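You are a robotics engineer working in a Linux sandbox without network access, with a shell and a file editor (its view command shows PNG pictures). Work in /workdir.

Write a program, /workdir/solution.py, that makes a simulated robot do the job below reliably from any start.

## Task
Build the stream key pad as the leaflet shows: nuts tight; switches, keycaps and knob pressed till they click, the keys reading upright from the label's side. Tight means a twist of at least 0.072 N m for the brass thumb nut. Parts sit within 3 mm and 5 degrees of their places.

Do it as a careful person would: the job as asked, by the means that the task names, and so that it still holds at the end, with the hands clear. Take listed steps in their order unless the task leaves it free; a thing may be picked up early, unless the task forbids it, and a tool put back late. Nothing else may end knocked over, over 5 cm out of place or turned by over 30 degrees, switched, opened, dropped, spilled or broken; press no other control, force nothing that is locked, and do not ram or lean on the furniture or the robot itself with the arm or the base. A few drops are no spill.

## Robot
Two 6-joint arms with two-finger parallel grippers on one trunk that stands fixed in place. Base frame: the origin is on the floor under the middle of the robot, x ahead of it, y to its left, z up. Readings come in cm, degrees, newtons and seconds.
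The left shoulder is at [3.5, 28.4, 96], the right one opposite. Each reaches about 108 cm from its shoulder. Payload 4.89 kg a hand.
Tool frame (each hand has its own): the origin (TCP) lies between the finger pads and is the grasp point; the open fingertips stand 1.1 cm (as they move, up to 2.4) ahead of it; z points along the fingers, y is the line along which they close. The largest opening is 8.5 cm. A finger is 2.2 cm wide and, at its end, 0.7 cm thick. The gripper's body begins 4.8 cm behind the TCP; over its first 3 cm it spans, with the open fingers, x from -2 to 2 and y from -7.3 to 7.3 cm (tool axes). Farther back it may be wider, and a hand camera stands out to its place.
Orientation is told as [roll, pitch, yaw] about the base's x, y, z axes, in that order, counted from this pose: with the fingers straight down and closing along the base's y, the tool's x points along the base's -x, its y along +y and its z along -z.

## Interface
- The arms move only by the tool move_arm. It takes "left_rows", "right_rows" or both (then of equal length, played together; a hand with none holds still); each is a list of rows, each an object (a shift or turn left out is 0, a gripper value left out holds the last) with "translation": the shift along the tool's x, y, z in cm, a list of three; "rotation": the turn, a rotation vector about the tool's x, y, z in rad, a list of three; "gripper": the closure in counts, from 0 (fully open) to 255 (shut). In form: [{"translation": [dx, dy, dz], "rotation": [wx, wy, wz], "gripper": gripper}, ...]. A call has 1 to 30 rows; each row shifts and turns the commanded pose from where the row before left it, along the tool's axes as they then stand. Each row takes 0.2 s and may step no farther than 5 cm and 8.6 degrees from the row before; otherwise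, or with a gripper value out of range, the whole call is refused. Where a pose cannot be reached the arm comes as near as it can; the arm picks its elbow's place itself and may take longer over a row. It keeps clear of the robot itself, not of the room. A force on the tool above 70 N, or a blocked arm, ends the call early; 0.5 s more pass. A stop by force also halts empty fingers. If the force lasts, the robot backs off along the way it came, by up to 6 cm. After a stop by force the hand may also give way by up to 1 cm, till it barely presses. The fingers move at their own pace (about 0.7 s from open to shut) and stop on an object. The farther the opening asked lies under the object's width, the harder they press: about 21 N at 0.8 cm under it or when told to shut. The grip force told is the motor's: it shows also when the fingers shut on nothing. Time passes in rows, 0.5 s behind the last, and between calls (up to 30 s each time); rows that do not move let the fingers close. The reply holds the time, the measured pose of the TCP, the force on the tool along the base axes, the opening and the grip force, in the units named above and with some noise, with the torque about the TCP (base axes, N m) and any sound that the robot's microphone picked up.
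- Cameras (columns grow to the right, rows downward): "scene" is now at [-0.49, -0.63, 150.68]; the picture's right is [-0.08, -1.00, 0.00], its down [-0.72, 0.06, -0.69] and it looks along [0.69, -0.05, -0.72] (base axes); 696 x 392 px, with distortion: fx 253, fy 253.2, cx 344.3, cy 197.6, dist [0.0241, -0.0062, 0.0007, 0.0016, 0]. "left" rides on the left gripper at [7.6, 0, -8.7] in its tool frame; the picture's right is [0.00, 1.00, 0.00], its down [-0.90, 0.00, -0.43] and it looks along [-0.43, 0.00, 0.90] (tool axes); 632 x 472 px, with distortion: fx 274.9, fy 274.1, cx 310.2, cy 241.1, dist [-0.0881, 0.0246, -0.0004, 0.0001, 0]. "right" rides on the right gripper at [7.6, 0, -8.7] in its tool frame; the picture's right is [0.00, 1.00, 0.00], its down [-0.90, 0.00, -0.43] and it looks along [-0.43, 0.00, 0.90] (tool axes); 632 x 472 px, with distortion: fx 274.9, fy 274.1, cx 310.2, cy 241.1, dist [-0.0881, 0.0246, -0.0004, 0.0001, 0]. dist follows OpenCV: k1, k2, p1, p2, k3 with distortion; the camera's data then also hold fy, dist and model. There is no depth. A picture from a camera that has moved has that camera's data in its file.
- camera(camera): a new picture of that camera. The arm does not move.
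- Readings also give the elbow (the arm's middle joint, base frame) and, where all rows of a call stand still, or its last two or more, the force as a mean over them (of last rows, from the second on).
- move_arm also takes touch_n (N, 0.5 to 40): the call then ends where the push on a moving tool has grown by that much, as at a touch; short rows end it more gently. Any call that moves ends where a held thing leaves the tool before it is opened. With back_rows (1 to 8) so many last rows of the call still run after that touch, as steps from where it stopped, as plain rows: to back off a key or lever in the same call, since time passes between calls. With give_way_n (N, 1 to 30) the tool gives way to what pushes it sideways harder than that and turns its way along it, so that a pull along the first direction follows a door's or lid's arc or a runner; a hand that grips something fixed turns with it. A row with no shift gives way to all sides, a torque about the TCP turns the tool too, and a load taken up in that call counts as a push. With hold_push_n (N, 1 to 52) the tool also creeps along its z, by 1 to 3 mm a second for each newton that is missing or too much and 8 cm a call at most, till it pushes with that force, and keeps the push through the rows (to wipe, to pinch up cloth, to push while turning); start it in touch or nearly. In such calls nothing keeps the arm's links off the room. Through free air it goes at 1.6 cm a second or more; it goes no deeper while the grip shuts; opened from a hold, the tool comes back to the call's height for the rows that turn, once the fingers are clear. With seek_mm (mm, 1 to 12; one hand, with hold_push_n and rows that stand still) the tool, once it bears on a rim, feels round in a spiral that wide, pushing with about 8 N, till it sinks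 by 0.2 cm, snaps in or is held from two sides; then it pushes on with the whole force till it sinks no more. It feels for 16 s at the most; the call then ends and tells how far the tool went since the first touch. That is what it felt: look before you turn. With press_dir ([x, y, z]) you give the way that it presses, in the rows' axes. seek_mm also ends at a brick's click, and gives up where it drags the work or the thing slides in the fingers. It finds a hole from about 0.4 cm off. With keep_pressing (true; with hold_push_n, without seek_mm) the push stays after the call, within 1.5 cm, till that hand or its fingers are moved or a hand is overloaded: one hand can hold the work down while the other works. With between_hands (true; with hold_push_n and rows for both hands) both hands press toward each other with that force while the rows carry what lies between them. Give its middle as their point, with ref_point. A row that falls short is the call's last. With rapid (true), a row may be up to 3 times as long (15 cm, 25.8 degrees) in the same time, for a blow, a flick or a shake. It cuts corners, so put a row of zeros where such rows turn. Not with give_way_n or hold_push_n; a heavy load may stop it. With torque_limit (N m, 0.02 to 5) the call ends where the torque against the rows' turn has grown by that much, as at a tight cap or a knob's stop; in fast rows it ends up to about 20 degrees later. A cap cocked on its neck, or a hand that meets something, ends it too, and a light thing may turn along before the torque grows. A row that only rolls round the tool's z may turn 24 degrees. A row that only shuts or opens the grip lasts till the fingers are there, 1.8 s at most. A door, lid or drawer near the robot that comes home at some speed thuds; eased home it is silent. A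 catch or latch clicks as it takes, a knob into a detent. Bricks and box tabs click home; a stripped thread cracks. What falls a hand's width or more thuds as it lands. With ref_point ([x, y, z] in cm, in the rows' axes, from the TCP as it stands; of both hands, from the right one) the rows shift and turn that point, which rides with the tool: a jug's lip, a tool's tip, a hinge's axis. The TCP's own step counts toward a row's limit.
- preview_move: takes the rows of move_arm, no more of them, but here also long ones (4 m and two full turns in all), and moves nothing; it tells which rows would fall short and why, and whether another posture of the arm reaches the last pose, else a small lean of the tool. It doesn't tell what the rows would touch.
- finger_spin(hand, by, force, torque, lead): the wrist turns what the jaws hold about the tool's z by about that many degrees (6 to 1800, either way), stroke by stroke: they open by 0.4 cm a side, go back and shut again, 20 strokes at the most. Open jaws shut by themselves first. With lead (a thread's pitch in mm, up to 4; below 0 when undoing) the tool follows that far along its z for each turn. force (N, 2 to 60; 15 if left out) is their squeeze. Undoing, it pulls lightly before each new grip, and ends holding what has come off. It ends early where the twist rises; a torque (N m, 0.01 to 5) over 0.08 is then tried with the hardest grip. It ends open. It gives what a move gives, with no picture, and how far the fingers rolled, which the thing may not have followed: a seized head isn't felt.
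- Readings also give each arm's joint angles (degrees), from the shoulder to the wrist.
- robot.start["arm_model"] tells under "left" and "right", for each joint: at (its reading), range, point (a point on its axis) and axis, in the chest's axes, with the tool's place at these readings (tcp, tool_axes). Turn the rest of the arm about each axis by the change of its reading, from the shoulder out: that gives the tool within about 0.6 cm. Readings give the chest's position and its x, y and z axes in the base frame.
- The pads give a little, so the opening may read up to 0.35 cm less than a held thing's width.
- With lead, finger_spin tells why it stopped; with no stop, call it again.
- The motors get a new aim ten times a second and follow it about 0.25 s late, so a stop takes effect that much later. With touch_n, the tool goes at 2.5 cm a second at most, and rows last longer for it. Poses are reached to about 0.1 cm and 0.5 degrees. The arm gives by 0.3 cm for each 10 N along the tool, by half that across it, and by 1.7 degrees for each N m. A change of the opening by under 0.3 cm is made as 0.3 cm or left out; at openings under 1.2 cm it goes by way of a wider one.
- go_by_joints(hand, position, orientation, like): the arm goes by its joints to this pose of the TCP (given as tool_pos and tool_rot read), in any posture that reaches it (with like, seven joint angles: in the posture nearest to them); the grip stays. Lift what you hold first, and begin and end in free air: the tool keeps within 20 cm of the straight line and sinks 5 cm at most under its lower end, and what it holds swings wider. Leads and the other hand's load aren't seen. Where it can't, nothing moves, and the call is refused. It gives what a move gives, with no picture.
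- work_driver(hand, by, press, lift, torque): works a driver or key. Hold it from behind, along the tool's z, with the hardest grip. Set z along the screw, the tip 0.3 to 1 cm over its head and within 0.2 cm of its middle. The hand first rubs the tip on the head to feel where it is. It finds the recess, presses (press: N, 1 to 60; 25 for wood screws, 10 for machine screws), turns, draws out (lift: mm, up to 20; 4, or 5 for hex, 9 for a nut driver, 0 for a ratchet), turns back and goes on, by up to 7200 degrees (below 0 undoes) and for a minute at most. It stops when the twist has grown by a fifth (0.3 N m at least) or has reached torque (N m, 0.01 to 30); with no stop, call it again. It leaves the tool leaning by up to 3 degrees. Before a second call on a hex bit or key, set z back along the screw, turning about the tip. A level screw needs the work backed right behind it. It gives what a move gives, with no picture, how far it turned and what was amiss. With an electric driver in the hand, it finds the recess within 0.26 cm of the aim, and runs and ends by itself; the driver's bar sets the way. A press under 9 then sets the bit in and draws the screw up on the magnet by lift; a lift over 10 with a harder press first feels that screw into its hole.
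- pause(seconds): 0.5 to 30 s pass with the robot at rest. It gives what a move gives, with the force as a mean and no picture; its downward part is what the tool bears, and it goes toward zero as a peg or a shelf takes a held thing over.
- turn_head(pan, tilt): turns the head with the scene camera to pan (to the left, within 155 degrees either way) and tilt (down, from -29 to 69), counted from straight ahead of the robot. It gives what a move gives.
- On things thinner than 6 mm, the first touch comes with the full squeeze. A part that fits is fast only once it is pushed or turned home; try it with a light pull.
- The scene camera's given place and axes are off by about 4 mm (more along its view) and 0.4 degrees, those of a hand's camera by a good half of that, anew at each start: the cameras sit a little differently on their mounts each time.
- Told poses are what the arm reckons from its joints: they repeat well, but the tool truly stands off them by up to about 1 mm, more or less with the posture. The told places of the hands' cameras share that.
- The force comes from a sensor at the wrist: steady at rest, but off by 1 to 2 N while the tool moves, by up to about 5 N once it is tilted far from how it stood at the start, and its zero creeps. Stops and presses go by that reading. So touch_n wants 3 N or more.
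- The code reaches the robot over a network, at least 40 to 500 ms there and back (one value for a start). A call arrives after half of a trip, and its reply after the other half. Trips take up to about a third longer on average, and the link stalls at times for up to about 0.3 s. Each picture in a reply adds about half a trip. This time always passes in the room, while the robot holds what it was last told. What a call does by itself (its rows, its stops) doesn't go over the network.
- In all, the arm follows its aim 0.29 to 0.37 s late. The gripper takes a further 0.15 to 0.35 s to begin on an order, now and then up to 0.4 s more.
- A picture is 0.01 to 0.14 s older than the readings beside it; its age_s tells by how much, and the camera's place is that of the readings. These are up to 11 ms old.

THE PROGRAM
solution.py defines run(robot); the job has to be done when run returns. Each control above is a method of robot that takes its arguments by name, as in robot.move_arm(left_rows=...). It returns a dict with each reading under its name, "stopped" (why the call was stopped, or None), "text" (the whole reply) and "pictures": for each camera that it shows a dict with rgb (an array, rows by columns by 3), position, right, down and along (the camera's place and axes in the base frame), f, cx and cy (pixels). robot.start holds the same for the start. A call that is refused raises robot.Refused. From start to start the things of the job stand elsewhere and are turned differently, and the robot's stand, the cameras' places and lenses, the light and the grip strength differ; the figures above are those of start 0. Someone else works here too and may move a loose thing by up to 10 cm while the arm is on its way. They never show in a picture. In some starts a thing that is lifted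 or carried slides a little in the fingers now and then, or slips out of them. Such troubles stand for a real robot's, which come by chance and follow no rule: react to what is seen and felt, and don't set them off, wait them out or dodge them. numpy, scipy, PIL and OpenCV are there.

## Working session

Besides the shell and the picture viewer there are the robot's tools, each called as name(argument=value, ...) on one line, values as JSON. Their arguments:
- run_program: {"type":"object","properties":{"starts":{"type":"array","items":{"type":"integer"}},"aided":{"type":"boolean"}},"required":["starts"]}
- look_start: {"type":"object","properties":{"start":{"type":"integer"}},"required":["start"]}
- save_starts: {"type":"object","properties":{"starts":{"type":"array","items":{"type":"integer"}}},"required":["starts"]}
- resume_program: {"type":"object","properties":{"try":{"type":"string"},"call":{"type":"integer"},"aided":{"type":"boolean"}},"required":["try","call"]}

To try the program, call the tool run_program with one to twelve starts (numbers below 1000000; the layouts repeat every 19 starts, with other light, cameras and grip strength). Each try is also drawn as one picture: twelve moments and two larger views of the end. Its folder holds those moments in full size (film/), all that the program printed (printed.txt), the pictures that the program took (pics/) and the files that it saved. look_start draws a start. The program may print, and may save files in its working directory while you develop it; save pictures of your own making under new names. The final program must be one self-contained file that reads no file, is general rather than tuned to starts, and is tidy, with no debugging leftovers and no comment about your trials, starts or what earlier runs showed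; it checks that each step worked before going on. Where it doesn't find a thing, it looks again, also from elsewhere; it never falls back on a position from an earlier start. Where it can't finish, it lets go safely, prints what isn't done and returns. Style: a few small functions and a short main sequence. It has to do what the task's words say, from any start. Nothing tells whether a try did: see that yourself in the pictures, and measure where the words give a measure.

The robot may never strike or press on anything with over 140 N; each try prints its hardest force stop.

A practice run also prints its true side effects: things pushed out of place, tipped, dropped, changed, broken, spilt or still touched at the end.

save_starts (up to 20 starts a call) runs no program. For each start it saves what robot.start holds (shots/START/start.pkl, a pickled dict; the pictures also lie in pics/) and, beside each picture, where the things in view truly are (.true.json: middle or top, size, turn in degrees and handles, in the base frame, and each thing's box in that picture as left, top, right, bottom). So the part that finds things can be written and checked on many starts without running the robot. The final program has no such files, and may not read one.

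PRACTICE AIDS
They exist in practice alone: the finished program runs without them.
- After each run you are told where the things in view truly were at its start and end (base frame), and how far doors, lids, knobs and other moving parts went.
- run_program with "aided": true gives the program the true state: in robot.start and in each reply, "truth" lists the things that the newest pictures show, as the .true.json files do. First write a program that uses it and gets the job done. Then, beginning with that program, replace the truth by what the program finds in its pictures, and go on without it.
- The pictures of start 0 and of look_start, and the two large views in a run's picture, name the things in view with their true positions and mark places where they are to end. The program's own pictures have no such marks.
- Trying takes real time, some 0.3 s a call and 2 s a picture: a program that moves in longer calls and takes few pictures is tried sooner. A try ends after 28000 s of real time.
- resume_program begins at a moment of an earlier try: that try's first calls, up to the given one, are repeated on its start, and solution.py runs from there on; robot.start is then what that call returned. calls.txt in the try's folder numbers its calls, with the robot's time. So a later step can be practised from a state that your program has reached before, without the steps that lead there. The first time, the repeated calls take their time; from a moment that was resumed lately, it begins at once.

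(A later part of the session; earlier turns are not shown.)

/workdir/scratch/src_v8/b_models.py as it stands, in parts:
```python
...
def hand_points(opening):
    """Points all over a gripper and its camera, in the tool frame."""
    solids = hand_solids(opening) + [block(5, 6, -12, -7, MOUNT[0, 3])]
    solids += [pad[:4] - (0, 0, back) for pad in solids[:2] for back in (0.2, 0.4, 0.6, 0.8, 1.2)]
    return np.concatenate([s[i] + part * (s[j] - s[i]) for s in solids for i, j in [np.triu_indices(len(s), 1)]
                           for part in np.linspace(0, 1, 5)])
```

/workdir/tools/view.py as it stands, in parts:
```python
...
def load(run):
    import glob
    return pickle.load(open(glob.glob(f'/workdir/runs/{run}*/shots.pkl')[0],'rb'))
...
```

View /workdir/runs/027_start150/film.png

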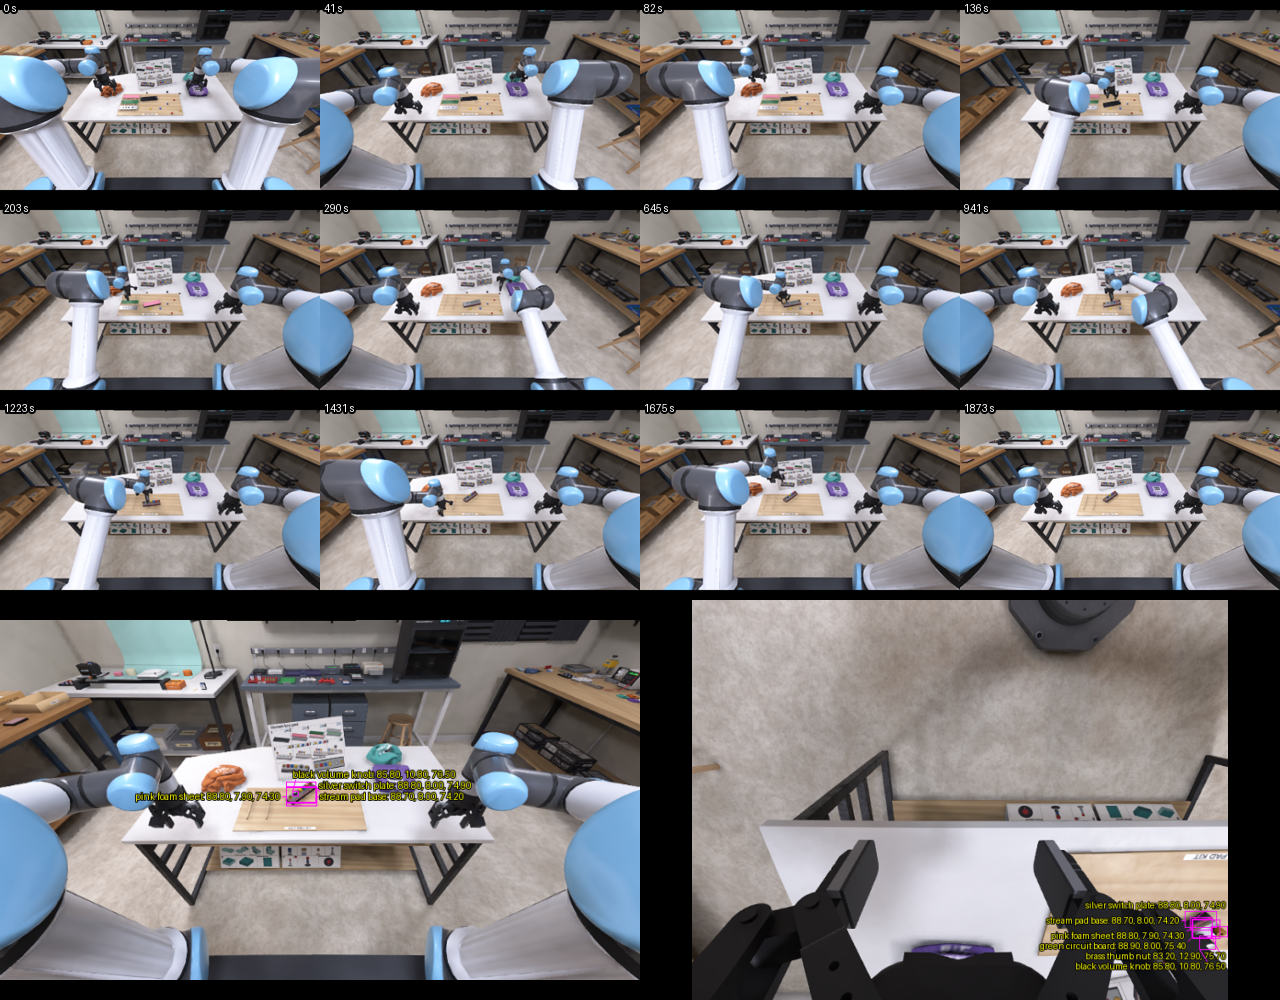

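View /workdir/runs/027_start156/film.png

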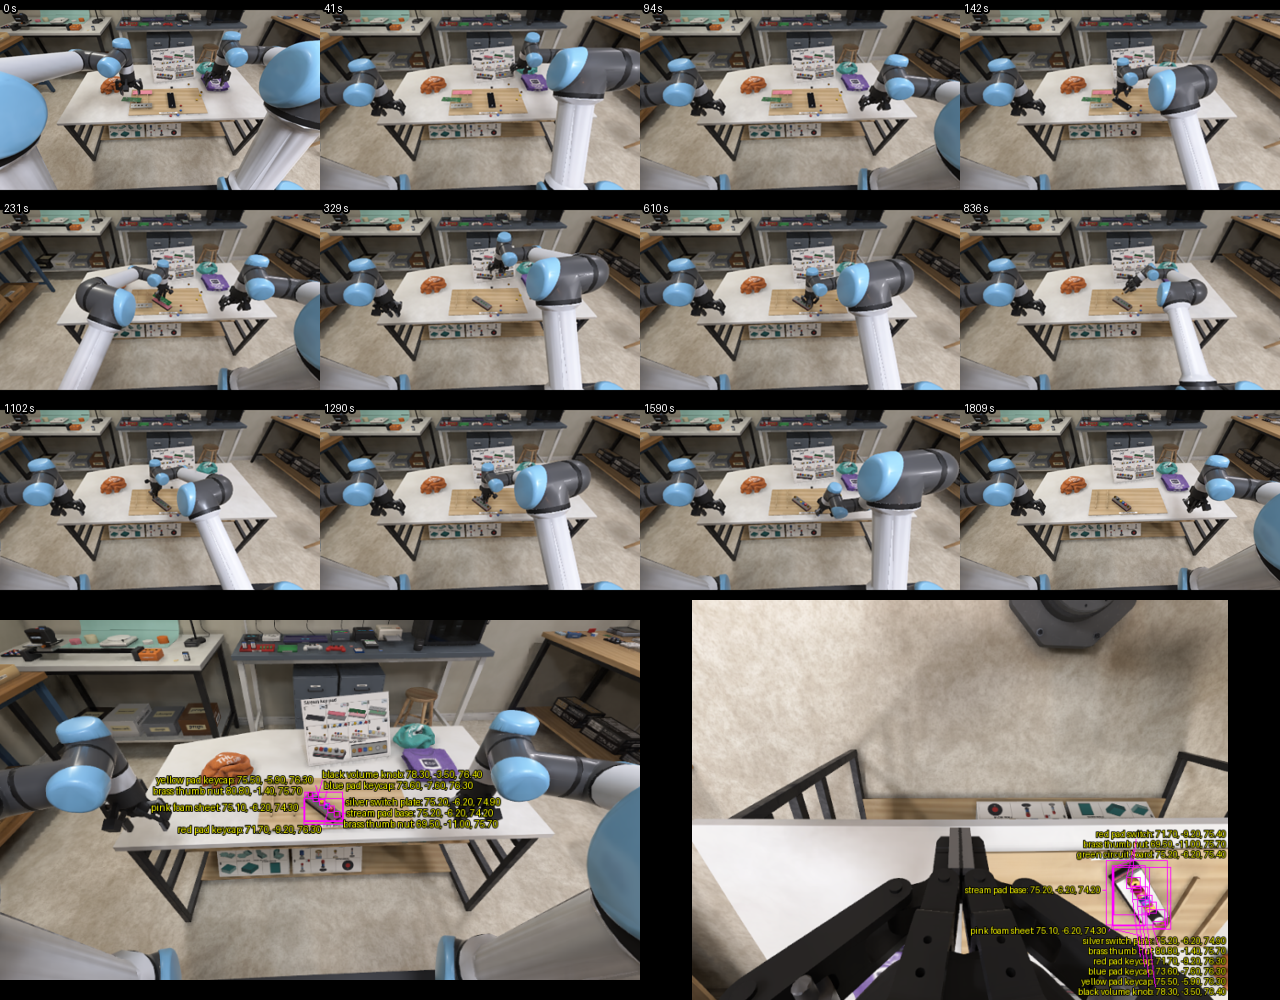

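```bash
cd /workdir; awk '$2>1150 && $2<1420' runs/027_start150/calls.txt | tr '\n' ';' | sed 's/ s move_arm/m/g; s/ s camera/C/g'; echo; ls runs/027_start150/pics | sed -n '1,6p'; cat runs/027_start150/pics/$(ls runs/027_start150/pics | grep json | sed -n 200p)
```

```text
452 1151.9m;453 1152.9m;454 1154.6m;455 1157.5m;456 1158.9m;457 1161.3m;458 1162.7m;459 1164.2m;460 1165.7m;461 1167.3m;462 1170.6m;463 1174.0m;464 1174.3C;465 1177.5m;466 1177.8C;467 1180.9m;468 1181.2C;469 1185.9m;470 1187.4m;471 1189.6m;472 1191.9m;473 1193.0m;474 1194.6m;475 1197.0m;476 1197.3C;477 1199.1m;478 1199.3C;479 1203.8m;480 1204.1C;481 1205.5m;482 1208.1m;483 1210.0m;484 1211.8m;485 1212.9m;486 1214.1m;487 1215.4m;488 1216.7m;489 1218.0m;490 1219.8m;491 1221.7m;492 1222.7m;493 1224.0m;494 1225.2m;495 1226.6m;496 1228.4m;497 1230.3m;498 1231.3m;499 1232.6m;500 1233.8m;501 1235.1m;502 1237.0m;503 1238.8m;504 1239.9m;505 1241.2m;506 1242.4m;507 1243.7m;508 1245.5m;509 1247.4m;510 1248.5m;511 1249.7m;512 1251.0m;513 1252.3m;514 1254.1m;515 1256.0m;516 1257.0m;517 1258.3m;518 1261.4m;519 1262.9m;520 1264.1m;521 1265.4m;522 1266.2m;523 1268.2m;524 1269.6m;525 1271.9m;526 1272.2C;527 1274.3m;528 1274.6C;529 1276.5m;530 1276.8C;531 1279.7m;532 1280.0C;533 1283.0m;534 1283.3C;535 1286.1m;536 1288.8m;537 1289.0C;538 1291.2m;539 1291.4C;540 1293.4m;541 1293.7C;542 1295.6m;543 1295.9C;544 1298.1m;545 1298.3C;546 1302.5m;547 1305.5m;548 1305.8C;549 1308.9m;550 1309.2C;551 1312.4m;552 1312.6C;553 1316.1m;554 1316.3C;555 1322.8m;556 1324.5m;557 1325.8m;558 1327.2m;559 1328.7m;560 1330.1m;561 1333.6m;562 1333.8C;563 1336.0m;564 1336.3C;565 1338.1m;566 1338.3C;567 1340.3m;568 1340.6C;569 1342.8m;570 1343.0C;571 1345.2m;572 1347.9m;573 1348.1C;574 1350.3m;575 1350.6C;576 1352.4m;577 1352.6C;578 1354.6m;579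 1354.8C;580 1357.0m;581 1357.3C;582 1361.1m;583 1364.2m;584 1364.4C;585 1367.6m;586 1367.9C;587 1371.0m;588 1371.3C;589 1374.8m;590 1375.0C;591 1379.2m;592 1380.7m;593 1382.9m;594 1383.2C;595 1385.4m;596 1385.7C;597 1387.4m;598 1387.7C;599 1389.7m;600 1389.9C;601 1392.1m;602 1392.4C;603 1394.6m;604 1397.2m;605 1397.5C;606 1399.7m;607 1399.9C;608 1401.7m;609 1402.0C;610 1403.9m;611 1404.2C;612 1406.4m;613 1406.6C;614 1410.6m;615 1413.6m;616 1413.9C;617 1417.1m;618 1417.3C;
000_left.json
000_left.png
000_right.json
000_right.png
000_scene.json
000_scene.png
{"position": [54.53, 29.69, 104.64], "right": [-0.0022, 1.0, -0.0034], "down": [0.9018, 0.0035, 0.4322], "along": [0.4322, -0.0021, -0.9018], "f": 274.9, "cx": 310.2, "cy": 241.1, "fy": 274.1, "dist": [-0.0881, 0.0246, -0.0004, 0.0001, 0], "model": "radial", "age_s": 0.027}
```

```bash
cd /workdir; cp solution.py scratch/final_v8.py; cat > solution.py <<'E'
import numpy as np
def show(tag,r):
    tr=[(t.get('name'),{k:(np.round(v,2).tolist() if not isinstance(v,(str,dict,list)) or k in('middle','centre','top') else None) for k,v in t.items() if k in('middle','centre','tilt','turn')}) for t in r.get('truth',[]) if any(w in t.get('name','') for w in('knob','base'))]
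    print(tag,r['left_tool_pos'],r['left_tool_rot'],'F',r['left_contact_force'],'T',r['left_wrist_torque'],'w',r['left_gripper_width'],r['left_finger_force'],r['stopped'],[l for l in r['text'].split('\n') if 'snap' in l or 'click' in l or 'sound' in l or 'hear' in l],tr)
def run(robot):
    def look(tag): show(tag,robot.camera(camera='left'))
    def rows(tag,rs,**o): show(tag,robot.move_arm(left_rows=rs,**o))
    look('start')
    rows('touch',[{'translation':[0,0,0.235]}]*10+[{}],touch_n=3); look(' ')
    rows('6',[{}]*5,hold_push_n=6); look(' ')
    rows('15',[{}]*5,hold_push_n=15)
    rows('still',[{}]); look(' ')
    for k in range(3):
        rows('up',[{'translation':[0,0,-0.7]},{},{},{}]); look(' ')
    rows('touch',[{'translation':[0,0,0.235]}]*10+[{}],touch_n=3); look(' ')
    rows('15',[{}]*5,hold_push_n=15); look(' ')
    rows('22',[{}]*5,hold_push_n=22); look(' ')
    rows('30',[{}]*5,hold_push_n=30); look(' ')
E
echo ok
```

```text
ok
```

resume_program(try="027_start150", call=481, aided=true)

```text
start 150: the program crashed; ended at 1206 s after 1 calls; force stops 0; side effects: kp knob is still touched; picture: runs/028_start150/film.png
truly, at the start (base frame, cm): stream pad base middle [86.0, 9.4, 74.2], turned 96.0 degrees; pink foam sheet middle [89.2, 28.0, 73.7], turned -90.0 degrees; green circuit board middle [81.2, 28.0, 74.4], turned -90.0 degrees; silver switch plate middle [73.2, 28.0, 73.7], turned -90.0 degrees; brass thumb nut middle [96.3, 12.3, 72.6], turned -74.0 degrees; brass thumb nut middle [94.8, -23.3, 72.8], turned -108.0 degrees; red pad switch middle [66.5, -12.3, 73.5], turned 96.0 degrees; red pad keycap middle [84.4, -16.3, 73.2], turned 101.0 degrees; blue pad switch middle [78.5, -9.1, 73.5], turned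 97.0 degrees; blue pad keycap middle [72.6, -2.0, 73.2], turned -52.0 degrees; yellow pad switch middle [69.9, -20.3, 73.5], turned -111.0 degrees; yellow pad keycap middle [72.4, 7.2, 73.2], turned 7.0 degrees; black volume knob middle [97.9, -10.0, 72.8], turned 164.0 degrees; key pad kit board middle [79.8, 7.5, 72.7], turned -90.0 degrees; folded purple t-shirt middle [102.0, -43.2, 75.1], turned -89.0 degrees; folded purple t-shirt middle [101.4, -42.6, 73.0], turned -91.0 degrees
truly, at the end (base frame, cm): stream pad base middle [78.4, 6.0, 74.2], turned 105.0 degrees; pink foam sheet middle [78.4, 6.0, 74.3], turned 105.0 degrees; green circuit board middle [78.5, 6.0, 75.4], turned 105.0 degrees; silver switch plate middle [78.5, 6.0, 74.9], turned 105.0 degrees; brass thumb nut middle [76.5, 13.2, 75.7], turned -140.0 degrees; brass thumb nut middle [80.3, -1.1, 75.7], turned -104.0 degrees; red pad switch middle [79.7, 1.6, 75.4], turned -164.0 degrees; red pad keycap middle [79.7, 1.6, 76.3], turned 104.0 degrees; blue pad switch middle [79.0, 4.0, 75.4], turned -165.0 degrees; blue pad keycap middle [79.0, 4.0, 76.3], turned 105.0 degrees; yellow pad switch middle [78.4, 6.4, 75.4], turned 15.0 degrees; yellow pad keycap middle [78.4, 6.4, 76.3], turned 104.0 degrees; black volume knob middle [77.5, 10.0, 78.6], turned 132.0 degrees; key pad kit board middle [79.8, 7.5, 72.7], turned -90.0 degrees; leaflet middle [116.2, 4.1, 85.3], turned -74.0 degrees
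Traceback (most recent call last):
  File "solution.py", line 8, in run
    look('start')
    ~~~~^^^^^^^^^
  File "solution.py", line 6, in look
    def look(tag): show(tag,robot.camera(camera='left'))
                   ~~~~^^^^^^^^^^^^^^^^^^^^^^^^^^^^^^^^^
  File "solution.py", line 4, in show
    print(tag,r['left_tool_pos'],r['left_tool_rot'],'F',r['left_contact_force'],'T',r['left_wrist_torque'],'w',r['left_gripper_width'],r['left_finger_force'],r['stopped'],[l for l in r['text'].split('\n') if 'snap' in l or 'click' in l or 'sound' in l or 'hear' in l],tr)
              ~^^^^^^^^^^^^^^^^^
KeyError: 'left_tool_pos'
```

```bash
cd /workdir; cat > solution.py <<'E'
import numpy as np
def truth(r):
    try:
        return [(t.get('name'),{k:v for k,v in t.items() if k not in('name','box','size','handles')}) for t in r.get('truth',[]) if any(w in t.get('name','') for w in('knob','base'))]
    except Exception as e: return repr(e)
def show(tag,r):
    print(tag,*[r.get('left_'+k) for k in('tool_pos','tool_rot','contact_force','wrist_torque','gripper_width','finger_force')],r.get('stopped'),[l[-150:] for l in r['text'].split('\n') if 'snap' in l or 'click' in l or 'sound' in l or 'hear' in l])
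def run(robot):
    def look(tag): print('      ',truth(robot.camera(camera='left')))
    def rows(tag,rs,**o): show(tag,robot.move_arm(left_rows=rs,**o))
    show('start',robot.start); look('start')
    rows('touch',[{'translation':[0,0,0.235]}]*10+[{}],touch_n=3); look(' ')
    rows('6',[{}]*5,hold_push_n=6); look(' ')
    rows('15',[{}]*5,hold_push_n=15)
    rows('still',[{}]); look(' ')
    for k in range(3):
        rows('up',[{'translation':[0,0,-0.7]},{},{},{}]); look(' ')
    rows('touch',[{'translation':[0,0,0.235]}]*10+[{}],touch_n=3); look(' ')
    rows('15',[{}]*5,hold_push_n=15); look(' ')
    rows('22',[{}]*5,hold_push_n=22); look(' ')
    rows('30',[{}]*5,hold_push_n=30); look(' ')
E
echo ok
```

```text
ok
```

resume_program(try="027_start150", call=481, aided=true)

```text
start 150: the program ran to its end; ended at 1230 s after 22 calls; force stops 0; side effects: kp knob is still touched; picture: runs/029_start150/film.png
truly, at the start (base frame, cm): stream pad base middle [86.0, 9.4, 74.2], turned 96.0 degrees; pink foam sheet middle [89.2, 28.0, 73.7], turned -90.0 degrees; green circuit board middle [81.2, 28.0, 74.4], turned -90.0 degrees; silver switch plate middle [73.2, 28.0, 73.7], turned -90.0 degrees; brass thumb nut middle [96.3, 12.3, 72.6], turned -74.0 degrees; brass thumb nut middle [94.8, -23.3, 72.8], turned -108.0 degrees; red pad switch middle [66.5, -12.3, 73.5], turned 96.0 degrees; red pad keycap middle [84.4, -16.3, 73.2], turned 101.0 degrees; blue pad switch middle [78.5, -9.1, 73.5], turned 97.0 degrees; blue pad keycap middle [72.6, -2.0, 73.2], turned -52.0 degrees; yellow pad switch middle [69.9, -20.3, 73.5], turned -111.0 degrees; yellow pad keycap middle [72.4, 7.2, 73.2], turned 7.0 degrees; black volume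 knob middle [97.9, -10.0, 72.8], turned 164.0 degrees; key pad kit board middle [79.8, 7.5, 72.7], turned -90.0 degrees; folded purple t-shirt middle [102.0, -43.2, 75.1], turned -89.0 degrees; folded purple t-shirt middle [101.4, -42.6, 73.0], turned -91.0 degrees
truly, at the end (base frame, cm): stream pad base middle [78.5, 6.0, 74.2], turned 105.0 degrees; pink foam sheet middle [78.5, 6.0, 74.3], turned 104.0 degrees; green circuit board middle [78.5, 6.1, 75.4], turned 105.0 degrees; silver switch plate middle [78.5, 6.1, 74.9], turned 105.0 degrees; brass thumb nut middle [76.6, 13.2, 75.7], turned -141.0 degrees; brass thumb nut middle [80.4, -1.1, 75.7], turned -104.0 degrees; red pad switch middle [79.7, 1.7, 75.4], turned -164.0 degrees; red pad keycap middle [79.7, 1.7, 76.3], turned 104.0 degrees; blue pad switch middle [79.1, 4.1, 75.4], turned -165.0 degrees; blue pad keycap middle [79.1, 4.1, 76.3], turned 105.0 degrees; yellow pad switch middle [78.4, 6.5, 75.4], turned 15.0 degrees; yellow pad keycap middle [78.4, 6.5, 76.3], turned 104.0 degrees; black volume knob middle [77.5, 10.1, 76.4], turned 128.0 degrees; key pad kit board middle [79.8, 7.5, 72.7], turned -90.0 degrees; leaflet middle [116.2, 4.1, 85.3], turned -74.0 degrees
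{'centre': [77.5, 10.0, 76.4], 'yaw': 132.0, 'tilt': 0, 'foot_top_z': [75.5, 77.2]})]
up [77.54, 9.96, 78.13] [0.2, 0.0, -75.5] [-1.1, -2.4, 3.4] [-0.03, -0.09, -0.01] 2.16 41.6 None []
       [('stream pad base', {'centre': [78.4, 6.0, 74.2], 'yaw': 105.0, 'tilt': 0, 'foot_top_z': [72.7, 75.7]}), ('black volume knob', {'centre': [77.5, 10.0, 76.4], 'yaw': 132.0, 'tilt': 0, 'foot_top_z': [75.6, 77.2]})]
up [77.51, 10.03, 78.7] [0.2, 0.1, -75.5] [-0.6, -0.3, -0.2] [0.0, -0.11, 0.0] 2.16 42.5 None []
       [('stream pad base', {'centre': [78.5, 6.1, 74.2], 'yaw': 105.0, 'tilt': 0, 'foot_top_z': [72.7, 75.7]}), ('black volume knob', {'centre': [77.5, 10.1, 77.0], 'yaw': 132.0, 'tilt': 0, 'foot_top_z': [76.2, 77.8]})]
up [77.49, 10.05, 79.41] [0.2, 0.2, -75.5] [-0.7, 0.0, -0.6] [-0.05, -0.12, -0.02] 2.16 42.3 None []
       [('stream pad base', {'centre': [78.5, 6.1, 74.2], 'yaw': 105.0, 'tilt': 0, 'foot_top_z': [72.7, 75.7]}), ('black volume knob', {'centre': [77.5, 10.1, 77.7], 'yaw': 132.0, 'tilt': 0, 'foot_top_z': [76.9, 78.5]})]
touch [77.53, 10.07, 78.65] [0.2, 0.2, -75.5] [-0.5, -0.3, 0.6] [-0.04, -0.06, -0.01] 2.16 42.2 stopped in row 6 (left hand): the force on the tool changed by as much as was asked; the commanded pose now lies on the row's line, as far along as the tool got []
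       [('stream pad base', {'centre': [78.5, 6.1, 74.2], 'yaw': 105.0, 'tilt': 0, 'foot_top_z': [72.7, 75.7]}), ('black volume knob', {'centre': [77.5, 10.1, 77.0], 'yaw': 132.0, 'tilt': 0, 'foot_top_z': [76.2, 77.8]})]
15 [77.48, 10.02, 78.04] [0.3, 0.1, -75.5] [-4.5, 1.2, 15.3] [0.01, -0.01, -0.02] 2.16 42.1 None ['heard: snap']
       [('stream pad base', {'centre': [78.5, 6.1, 74.2], 'yaw': 105.0, 'tilt': 0, 'foot_top_z': [72.7, 75.7]}), ('black volume knob', {'centre': [77.5, 10.1, 76.4], 'yaw': 131.0, 'tilt': 0, 'foot_top_z': [75.6, 77.2]})]
22 [77.48, 10.02, 78.04] [0.3, 0.1, -75.5] [-6.3, 1.8, 22.9] [0.04, 0.06, -0.01] 2.16 42.3 None []
       [('stream pad base', {'centre': [78.5, 6.1, 74.2], 'yaw': 105.0, 'tilt': 0, 'foot_top_z': [72.7, 75.7]}), ('black volume knob', {'centre': [77.5, 10.1, 76.4], 'yaw': 131.0, 'tilt': 0, 'foot_top_z': [75.6, 77.2]})]
30 [77.52, 10.0, 77.82] [0.3, 0.1, -75.4] [-8.5, 2.8, 29.3] [0.02, 0.13, 0.04] 2.16 40.8 None []
       [('stream pad base', {'centre': [78.5, 6.0, 74.2], 'yaw': 105.0, 'tilt': 0, 'foot_top_z': [72.7, 75.7]}), ('black volume knob', {'centre': [77.5, 10.1, 76.4], 'yaw': 128.0, 'tilt': 0, 'foot_top_z': [75.6, 77.2]})]
```

```bash
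cd /workdir; cp scratch/final_v8.py solution.py; cut -c1-330 runs/029_start150/printed.txt | head -14; python3 - <<'E'
import json,glob
for n in range(0,1000):
    fs=glob.glob('/workdir/runs/027_start150/pics/%03d_*.json'%n)
    if fs and 140<n<175: print(n,[(f[-10:-5],json.load(open(f))['position']) for f in fs])
E
```

```text
start [77.5, 9.99, 80.27] [0.2, 0.2, -75.5] [-0.5, -0.4, -0.1] [0.02, -0.09, 0.0] 2.16 42.3 None []
       [('stream pad base', {'centre': [78.4, 6.0, 74.2], 'yaw': 105.0, 'tilt': 0, 'foot_top_z': [72.7, 75.7]}), ('black volume knob', {'centre': [77.5, 10.0, 78.6], 'yaw': 132.0, 'tilt': 0, 'foot_top_z': [77.8, 79.4]})]
touch [77.55, 9.98, 78.65] [0.2, 0.2, -75.5] [-1.6, -0.4, 2.7] [-0.03, -0.08, -0.01] 2.16 42.2 stopped in row 10 (left hand): the force on the tool changed by as much as was asked; the commanded pose now lies on the row's line, as far along as the tool got []
       [('stream pad base', {'centre': [78.4, 6.0, 74.2], 'yaw': 105.0, 'tilt': 0, 'foot_top_z': [72.7, 75.7]}), ('black volume knob', {'centre': [77.5, 10.0, 77.0], 'yaw': 132.0, 'tilt': 0, 'foot_top_z': [76.2, 77.8]})]
6 [77.51, 9.99, 78.14] [0.2, 0.2, -75.5] [-1.4, -0.3, 3.3] [0.01, -0.12, -0.02] 2.16 42.0 None []
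       [('stream pad base', {'centre': [78.4, 6.0, 74.2], 'yaw': 105.0, 'tilt': 0, 'foot_top_z': [72.7, 75.7]}), ('black volume knob', {'centre': [77.5, 10.0, 76.5], 'yaw': 132.0, 'tilt': 0, 'foot_top_z': [75.7, 77.3]})]
15 [77.52, 9.97, 78.03] [0.2, 0.0, -75.5] [-4.4, -1.3, 15.9] [0.0, 0.04, -0.01] 2.16 42.4 None []
still [77.52, 9.97, 78.03] [0.3, 0.0, -75.5] [-4.3, -1.4, 15.8] [0.02, 0.03, -0.01] 2.16 42.3 None []
       [('stream pad base', {'centre': [78.4, 6.0, 74.2], 'yaw': 105.0, 'tilt': 0, 'foot_top_z': [72.7, 75.7]}), ('black volume knob', {'centre': [77.5, 10.0, 76.4], 'yaw': 132.0, 'tilt': 0, 'foot_top_z': [75.5, 77.2]})]
up [77.54, 9.96, 78.13] [0.2, 0.0, -75.5] [-1.1, -2.4, 3.4] [-0.03, -0.09, -0.01] 2.16 41.6 None []
       [('stream pad base', {'centre': [78.4, 6.0, 74.2], 'yaw': 105.0, 'tilt': 0, 'foot_top_z': [72.7, 75.7]}), ('black volume knob', {'centre': [77.5, 10.0, 76.4], 'yaw': 132.0, 'tilt': 0, 'foot_top_z': [75.6, 77.2]})]
up [77.51, 10.03, 78.7] [0.2, 0.1, -75.5] [-0.6, -0.3, -0.2] [0.0, -0.11, 0.0] 2.16 42.5 None []
       [('stream pad base', {'centre': [78.5, 6.1, 74.2], 'yaw': 105.0, 'tilt': 0, 'foot_top_z': [72.7, 75.7]}), ('black volume knob', {'centre': [77.5, 10.1, 77.0], 'yaw': 132.0, 'tilt': 0, 'foot_top_z': [76.2, 77.8]})]
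up [77.49, 10.05, 79.41] [0.2, 0.2, -75.5] [-0.7, 0.0, -0.6] [-0.05, -0.12, -0.02] 2.16 42.3 None []
150 [('_left', [71.74, 12.09, 89.04])]
152 [('_left', [81.36, 14.6, 89.01])]
154 [('_left', [76.53, 13.43, 89.06])]
162 [('_left', [71.64, 12.2, 88.97])]
164 [('_left', [81.27, 14.69, 89.0])]
166 [('_left', [70.64, 35.03, 91.6])]
168 [('_left', [65.57, 28.0, 91.61])]
171 [('_left', [70.48, 20.81, 91.61])]
```

```bash
cd /workdir; python3 - <<'E'
import json,glob,cv2,numpy as np
P='/workdir/runs/027_start150/pics/'
fs=sorted(f for f in glob.glob(P+'*.png') if 'scene' not in f)
def num(f): return int(f.split('/')[-1].split('_')[0])
fs.sort(key=num)
import re
calls=[l.split() for l in open('/workdir/runs/027_start150/calls.txt')]
cams=[c for c in calls if c[-1]=='camera']
print(len(fs),len(cams))
fs=[f for f in fs if num(f)>0]
sel=[(f,c) for f,c in zip(fs,cams) if int(c[0]) in (476,480,548,550,552,554)]
ims=[]
for f,c in sel:
    im=cv2.imread(f); cv2.putText(im,c[0],(10,30),0,1,(0,255,255),2); ims.append(im); print(f,c,json.load(open(f[:-4]+'.json'))['position'])
cv2.imwrite('/workdir/scratch/a.png',np.vstack([np.hstack(ims[:3]),np.hstack(ims[3:6])]))
E
grep -n "GRIPS\b" -A12 src/b_models.py | head -40; grep -n "def hand_points" -A16 src/b_models.py
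```

```text
292 290
/workdir/runs/027_start150/pics/524_left.png ['476', '1197.3', 's', 'camera'] [70.75, 16.04, 89.01]
/workdir/runs/027_start150/pics/528_left.png ['480', '1204.1', 's', 'camera'] [75.51, 17.26, 89.0]
/workdir/runs/027_start150/pics/598_left.png ['548', '1305.8', 's', 'camera'] [59.71, 35.95, 89.7]
/workdir/runs/027_start150/pics/600_left.png ['550', '1309.2', 's', 'camera'] [54.75, 28.87, 89.68]
/workdir/runs/027_start150/pics/602_left.png ['552', '1312.6', 's', 'camera'] [59.75, 21.77, 89.67]
/workdir/runs/027_start150/pics/604_left.png ['554', '1316.3', 's', 'camera'] [47.85, 28.86, 87.76]
38:GRIPS = {'base': Grip(5.55, 0.9, 0.4), 'foam': Grip(4.76, 0.2, 0.2, 0.7), 'circuit board': Grip(4.76, 0.08, 0.33),
39-         'plate': Grip(4.8, 0.25, 0.25), 'nut': Grip(1.85, 0.85, 0.6), 'switch': Grip(1.5, 0.8, 0.15),
40-         'keycap': Grip(1.72, 0.45, 0.3), 'knob': Grip(2.14, 0.8, 0.5), 'encoder': Grip(1.15, 0.55, 0.2)}
41-
42-BASE = Part('base', 'dark', (0, 0, 0))
43-LAYERS = [Part('foam', 'pink', (0, 0, BASE_TOP)), Part('circuit board', 'green', (0, 0, 1.77)), Part('plate', 'grey', (0, 0, 1.95))]
44-NUTS = [Part('nut', 'brass', (x, 0, PLATE_TOP)) for x in STUDS]
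45-SWITCHES = [Part('switch', colour, (x, 0, 1.96)) for colour, x in KEYS.items()]
46-KEYCAPS = [Part('keycap', colour, (x, 0, 3.12)) for colour, x in KEYS.items()]
47-KNOB = Part('knob', 'dark', (SHAFT, 0, 2.85))
48-
49-LEGENDS = {  # the pen strokes of LIVE, CLIP and MUTE, as x, y, x, y, ... in tenths of a millimetre
50-    'red': [(-57, 16, -57, -15, -36, -15), (-26, 17, -26, -17), (-12, 17, 3, -16, 18, 17),
114:def hand_points(opening):
115-    """Points all over a gripper and its camera, in the tool frame."""
116-    solids = hand_solids(opening) + [block(5, 6, -12, -7, MOUNT[0, 3])]
117-    solids += [pad[:4] - (0, 0, back) for pad in solids[:2] for back in (0.2, 0.4, 0.6, 0.8, 1.2)]
118-    return np.concatenate([s[i] + part * (s[j] - s[i]) for s in solids for i, j in [np.triu_indices(len(s), 1)]
119-                           for part in np.linspace(0, 1, 5)])
```

View /workdir/scratch/a.png

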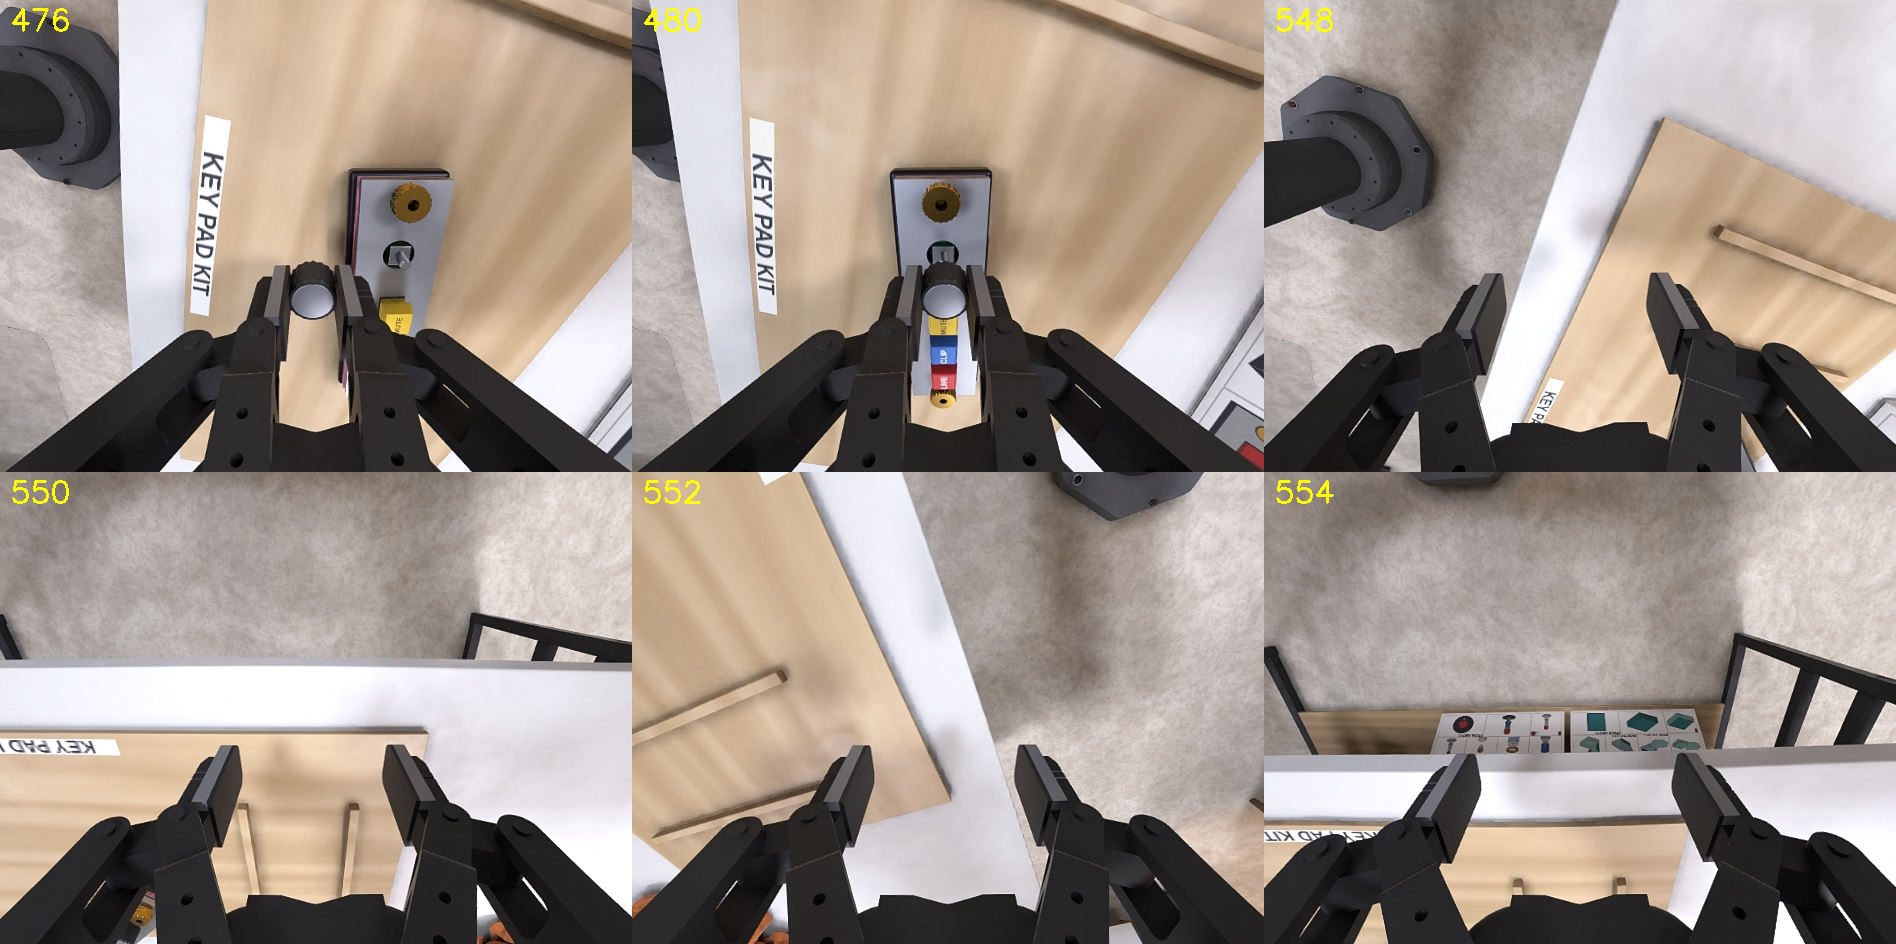

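```bash
cd /workdir; sed -n 1,175p src/d_find.py
```

```text
# ---------------------------------------------------------------- finding things in pictures

COLOURS = {  # ranges of hue (degrees), saturation and brightness
    'red': ((-12, 16), (0.46, 1), (40, 999)), 'pink': ((-28, -2), (0.2, 0.5), (100, 999)),
    'blue': ((205, 240), (0.36, 1), (50, 999)), 'green': ((100, 170), (0.18, 1), (40, 999)),
    'yellow': ((36, 62), (0.5, 1), (50, 999)), 'brass': ((24, 46), (0.5, 1), (25, 999)),
    'wood': ((24, 62), (0.15, 0.46), (80, 999)), 'grey': ((-60, 300), (0, 0.16), (80, 999)),
    'dark': ((-60, 300), (0, 0.46), (1, 82)),
}
CELL = 0.2
GRID = level_grid(pose((81, -4, 73.1)), 33, 48, CELL)


def hsv(rgb):
    h, s, v = cv2.split(cv2.cvtColor(np.maximum(rgb, 0).astype(np.float32), cv2.COLOR_RGB2HSV))
    return (h + 60) % 360 - 60, s, v


def coloured(rgb, colour):
    return np.all([(low <= c) & (c <= high) for c, (low, high) in zip(hsv(rgb), COLOURS[colour])], 0)


def mosaic(views):
    """The table from above, black where unseen. A cell takes one of its darker colours, which drops the glare."""
    layers = []
    for view in views:
        pixels, ray = view.project(GRID), view.pose[:3, 3] - GRID
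        seen = view.shows(pixels) & (norm(ray[..., :2], axis=2) < 1.4 * ray[..., 2])
        layers.append(np.where(seen[..., None], view.sample(pixels).clip(1), np.nan))
    count = np.isfinite(layers).sum(0)
    return np.where(count > 1, np.take_along_axis(np.sort(layers, 0), count[None] // 3, 0)[0], 0)


def opened(mask, size):
    """A mask without what is thinner than `size` cells."""
    return cv2.morphologyEx(mask.astype(np.uint8), cv2.MORPH_OPEN, np.ones((size, size))) > 0


def grown(mask, margin):
    return cv2.distanceTransform((~mask).astype(np.uint8), cv2.DIST_L2, 3) * CELL <= margin


def closed(mask, radius):
    return ~grown(~grown(mask, radius), radius)


def larger(mask, area):
    """The patches of a mask that exceed some area."""
    labels = cv2.connectedComponents(mask.astype(np.uint8))[1]
    return (np.bincount(labels.ravel()) * CELL ** 2 > area)[labels] & mask


def footprint(points, margin=0.0):
    """The cells of the grid under some points' convex hull."""
    cells = (np.asarray(points)[:, :2] - GRID[0, 0, :2]) / (CELL, -CELL)
    mask = cv2.fillConvexPoly(np.zeros(GRID.shape[:2], np.uint8), cv2.convexHull(cells.round().astype(np.int32)), 1)
    return grown(mask > 0, margin)


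def patches(mask):
    """The connected patches of a mask, largest first, each as its rows and columns."""
    count, labels = cv2.connectedComponents(mask.astype(np.uint8))
    order = np.argsort(-np.bincount(labels.ravel())[1:]) + 1
    return [np.nonzero(labels == k) for k in order[:60]]


def find_board(picture, views):
    cells = max(patches(opened(coloured(picture, 'wood'), 5)), key=lambda cells: (GRID[cells][:, 0] > 66).sum())
    centre, size, yaw = cv2.minAreaRect(GRID[cells][:, :2].astype(np.float32))
    T, share = fit(SHAPES['kit board'], pose((*centre, BOARD), wrap(yaw, 90) - 90), views, PLANAR)
    if share < 0.25:
        raise Failed('the kit board is not in view')
    return T


def find_bystanders(picture, around):
    """The cells covered by large things, such as the leaflet, without small things that lie just in front of them."""
    level = (40 * np.log(picture.mean(2) + 10)).astype(np.uint8)
    odd = ~(coloured(picture, 'grey') | coloured(picture, 'wood'))
    large = larger(grown((odd | (cv2.absdiff(level, cv2.medianBlur(level, 21)) > 3)) & around, 0.3), 25)
    small = opened(odd, 4) & ~larger(opened(odd, 4), 14)
    return closed(large, 3) & np.maximum.accumulate(closed(larger(large & ~grown(small, 1.4), 5), 3), axis=1)


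def find_strip(mask):
    """The pose of the strip as large as a layer that best matches a mask."""
    x, y = np.meshgrid(np.arange(-50, 51) * CELL, np.arange(50, -51, -1) * CELL)
    best = -1, None
    for yaw in range(0, 180, 3):
        u, v, _ = np.abs(apply(pose(yaw=-yaw), np.stack([x, y, 0 * x], -1))).transpose(2, 0, 1)
        inside, beside = (u < 8.4) & (v < 2.3), (u < 8.4) & (v > 2.9) & (v < 4.1)
        score = cv2.filter2D(mask.astype(np.float32), -1, inside / inside.sum() - 0.6 * beside / beside.sum())
        best = max(best, (score.max(), pose(GRID.reshape(-1, 3)[score.argmax()], yaw)), key=lambda b: b[0])
    return best[1]


def search_layer(part, near, views):
    """The pose of a layer near a place, however it leans, that covers its colour and no more. It is bred from random ones."""
    inside, around = (level_grid(pose((0, 0, 0.2)), x, y, 1).reshape(-1, 3) for x, y in ((8, 2), (9, 3)))
    around = around[(np.abs(around[:, :2]) > (8.5, 2.5)).any(1)]
    masks = [cv2.GaussianBlur(2 * coloured(view.rgb, part.colour).astype(np.float32) - 1, (0, 0), 3) for view in views]

    def score(poses):
        R, total = Rotation.from_euler('ZYX', poses[:, 3:], degrees=True).as_matrix(), 0
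        for view, mask in zip(views, masks):
            pixels = [view.project(points @ R.transpose(0, 2, 1) + poses[:, None, :3]) for points in (inside, around)]
            own, other = ((view.sample(p, mask) * view.shows(p)).mean(1) for p in pixels)
            ray = view.pose[:3, 3] - poses[:, :3]
            total += (own - other) * np.minimum(0.35, np.abs((R[:, :, 2] * ray).sum(1)) / norm(ray, axis=1))
        return total

    random, spread = np.random.default_rng(0), np.array([2.5, 2.5, 1, 8, 5, 45])
    poses = np.array([[*near[:2, 3], BOARD + 1.5, yaw_of(near) + turn, 0, 0] for turn in [0] * 6 + list(range(0, 180, 15))])
    for scale in 0.65 ** np.arange(8):
        poses = np.r_[poses, random.choice(poses, 3000) + scale * spread * random.normal(size=(3000, 6))]
        poses[:, 2] = np.maximum(poses[:, 2], BOARD - 0.3 + np.abs(np.sin(np.radians(poses[:, 4:]))) @ (8.4, 2.4))
        poses = poses[np.argsort(-score(poses))[:60]]
    return pose(poses[0, :3], *poses[0, 3:5], wrap(poses[0, 5], 180))


def colour_shares(part, T, views):
    """For each view: how much of a layer at T shows the layer's colour."""
    pixels = [view.project(level_grid(T @ pose((0, 0, 0.3)), 8, 2, 0.3)) for view in views]
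    return [np.count_nonzero(coloured(view.sample(p), part.colour) & view.shows(p)) / (view.shows(p).sum() + 5)
            for view, p in zip(views, pixels)]


def levelled(kind, T, share, views):
    """Takes a part as lying level where that explains the pictures about as well as a slight tilt."""
    guesses = [pose((*T[:2, 3], z), yaw_of(T)) for z in (T[2, 3], apply(T, corners(kind))[:, 2].min())]
    level = best_fit(SHAPES[kind], guesses, views, LEVEL, (3, 2, 1.5, 1.5))
    return level if tilt_of(T) < 14 and level[1] > share - 0.1 else (T, share)


def fit_long(kind, guesses, views):
    """The pose of the base or a layer from rough ones that may be turned end for end, and its share on edges."""
    guesses = [T @ pose(yaw=yaw) for T, yaw in product(guesses, (0, 180))]
    guesses += [fit(SHAPES[kind], T, views, LEVEL, (12, 9, 6))[0] for T in guesses]
    return levelled(kind, *best_fit(SHAPES[kind], guesses, views, FREE), views)


def has_label(T, view):
    """Whether the white label shows on the front of a base at T."""
    pixels = view.project(level_grid(T @ pose((0, -2.78, 0.82), roll=90), 7.5, 0.2, 0.1))
    if view.shows(pixels).mean() < 0.7:
        raise Failed("the base's side is hidden")
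    grey = np.where(view.shows(pixels).all(0), view.sample(pixels).min(2).mean(0), np.nan)
    return np.nanmedian(grey[40:111]) - np.nanmedian(np.r_[grey[:25], grey[-25:]]) > 22


class Patch:
    """A view's colours around a small part: label 1 for the part's own colour and 2 for black."""

    def __init__(self, part, view, at):
        self.view, self.kind = view, part.kind
        reach = int(2.4 * view.focal[0] / norm(view.pose[:3, 3] - at))
        self.corner = view.project(at).round() - reach
        pixels = self.corner + np.dstack(np.meshgrid(*2 * [np.arange(2 * reach + 1)]))
        rgb, self.shown = view.sample(pixels), view.shows(pixels)
        dark, own = coloured(rgb, 'dark') & self.shown, coloured(rgb, part.colour) & self.shown
        self.body = self.middle_patch(own | dark if part.kind == 'switch' else own)
        if part.kind == 'knob':
            self.labels, self.sure = np.where(dark, 2, 1) * self.shown, np.zeros_like(own)
        else:
            self.sure = self.body & own if part.kind == 'switch' else self.body
            self.labels = np.where(self.sure, 1, 2 * dark)

    @staticmethod
    def middle_patch(mask):
        """The filled outline of the patch in the middle of a mask."""
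        mask = cv2.morphologyEx(mask.astype(np.uint8), cv2.MORPH_CLOSE, np.ones((3, 3)))
        mask = cv2.morphologyEx(mask, cv2.MORPH_OPEN, cv2.getStructuringElement(cv2.MORPH_ELLIPSE, (5, 5)))
        found, filled = [np.c_[p[::-1]] for p in patches(mask)], np.zeros_like(mask)
```

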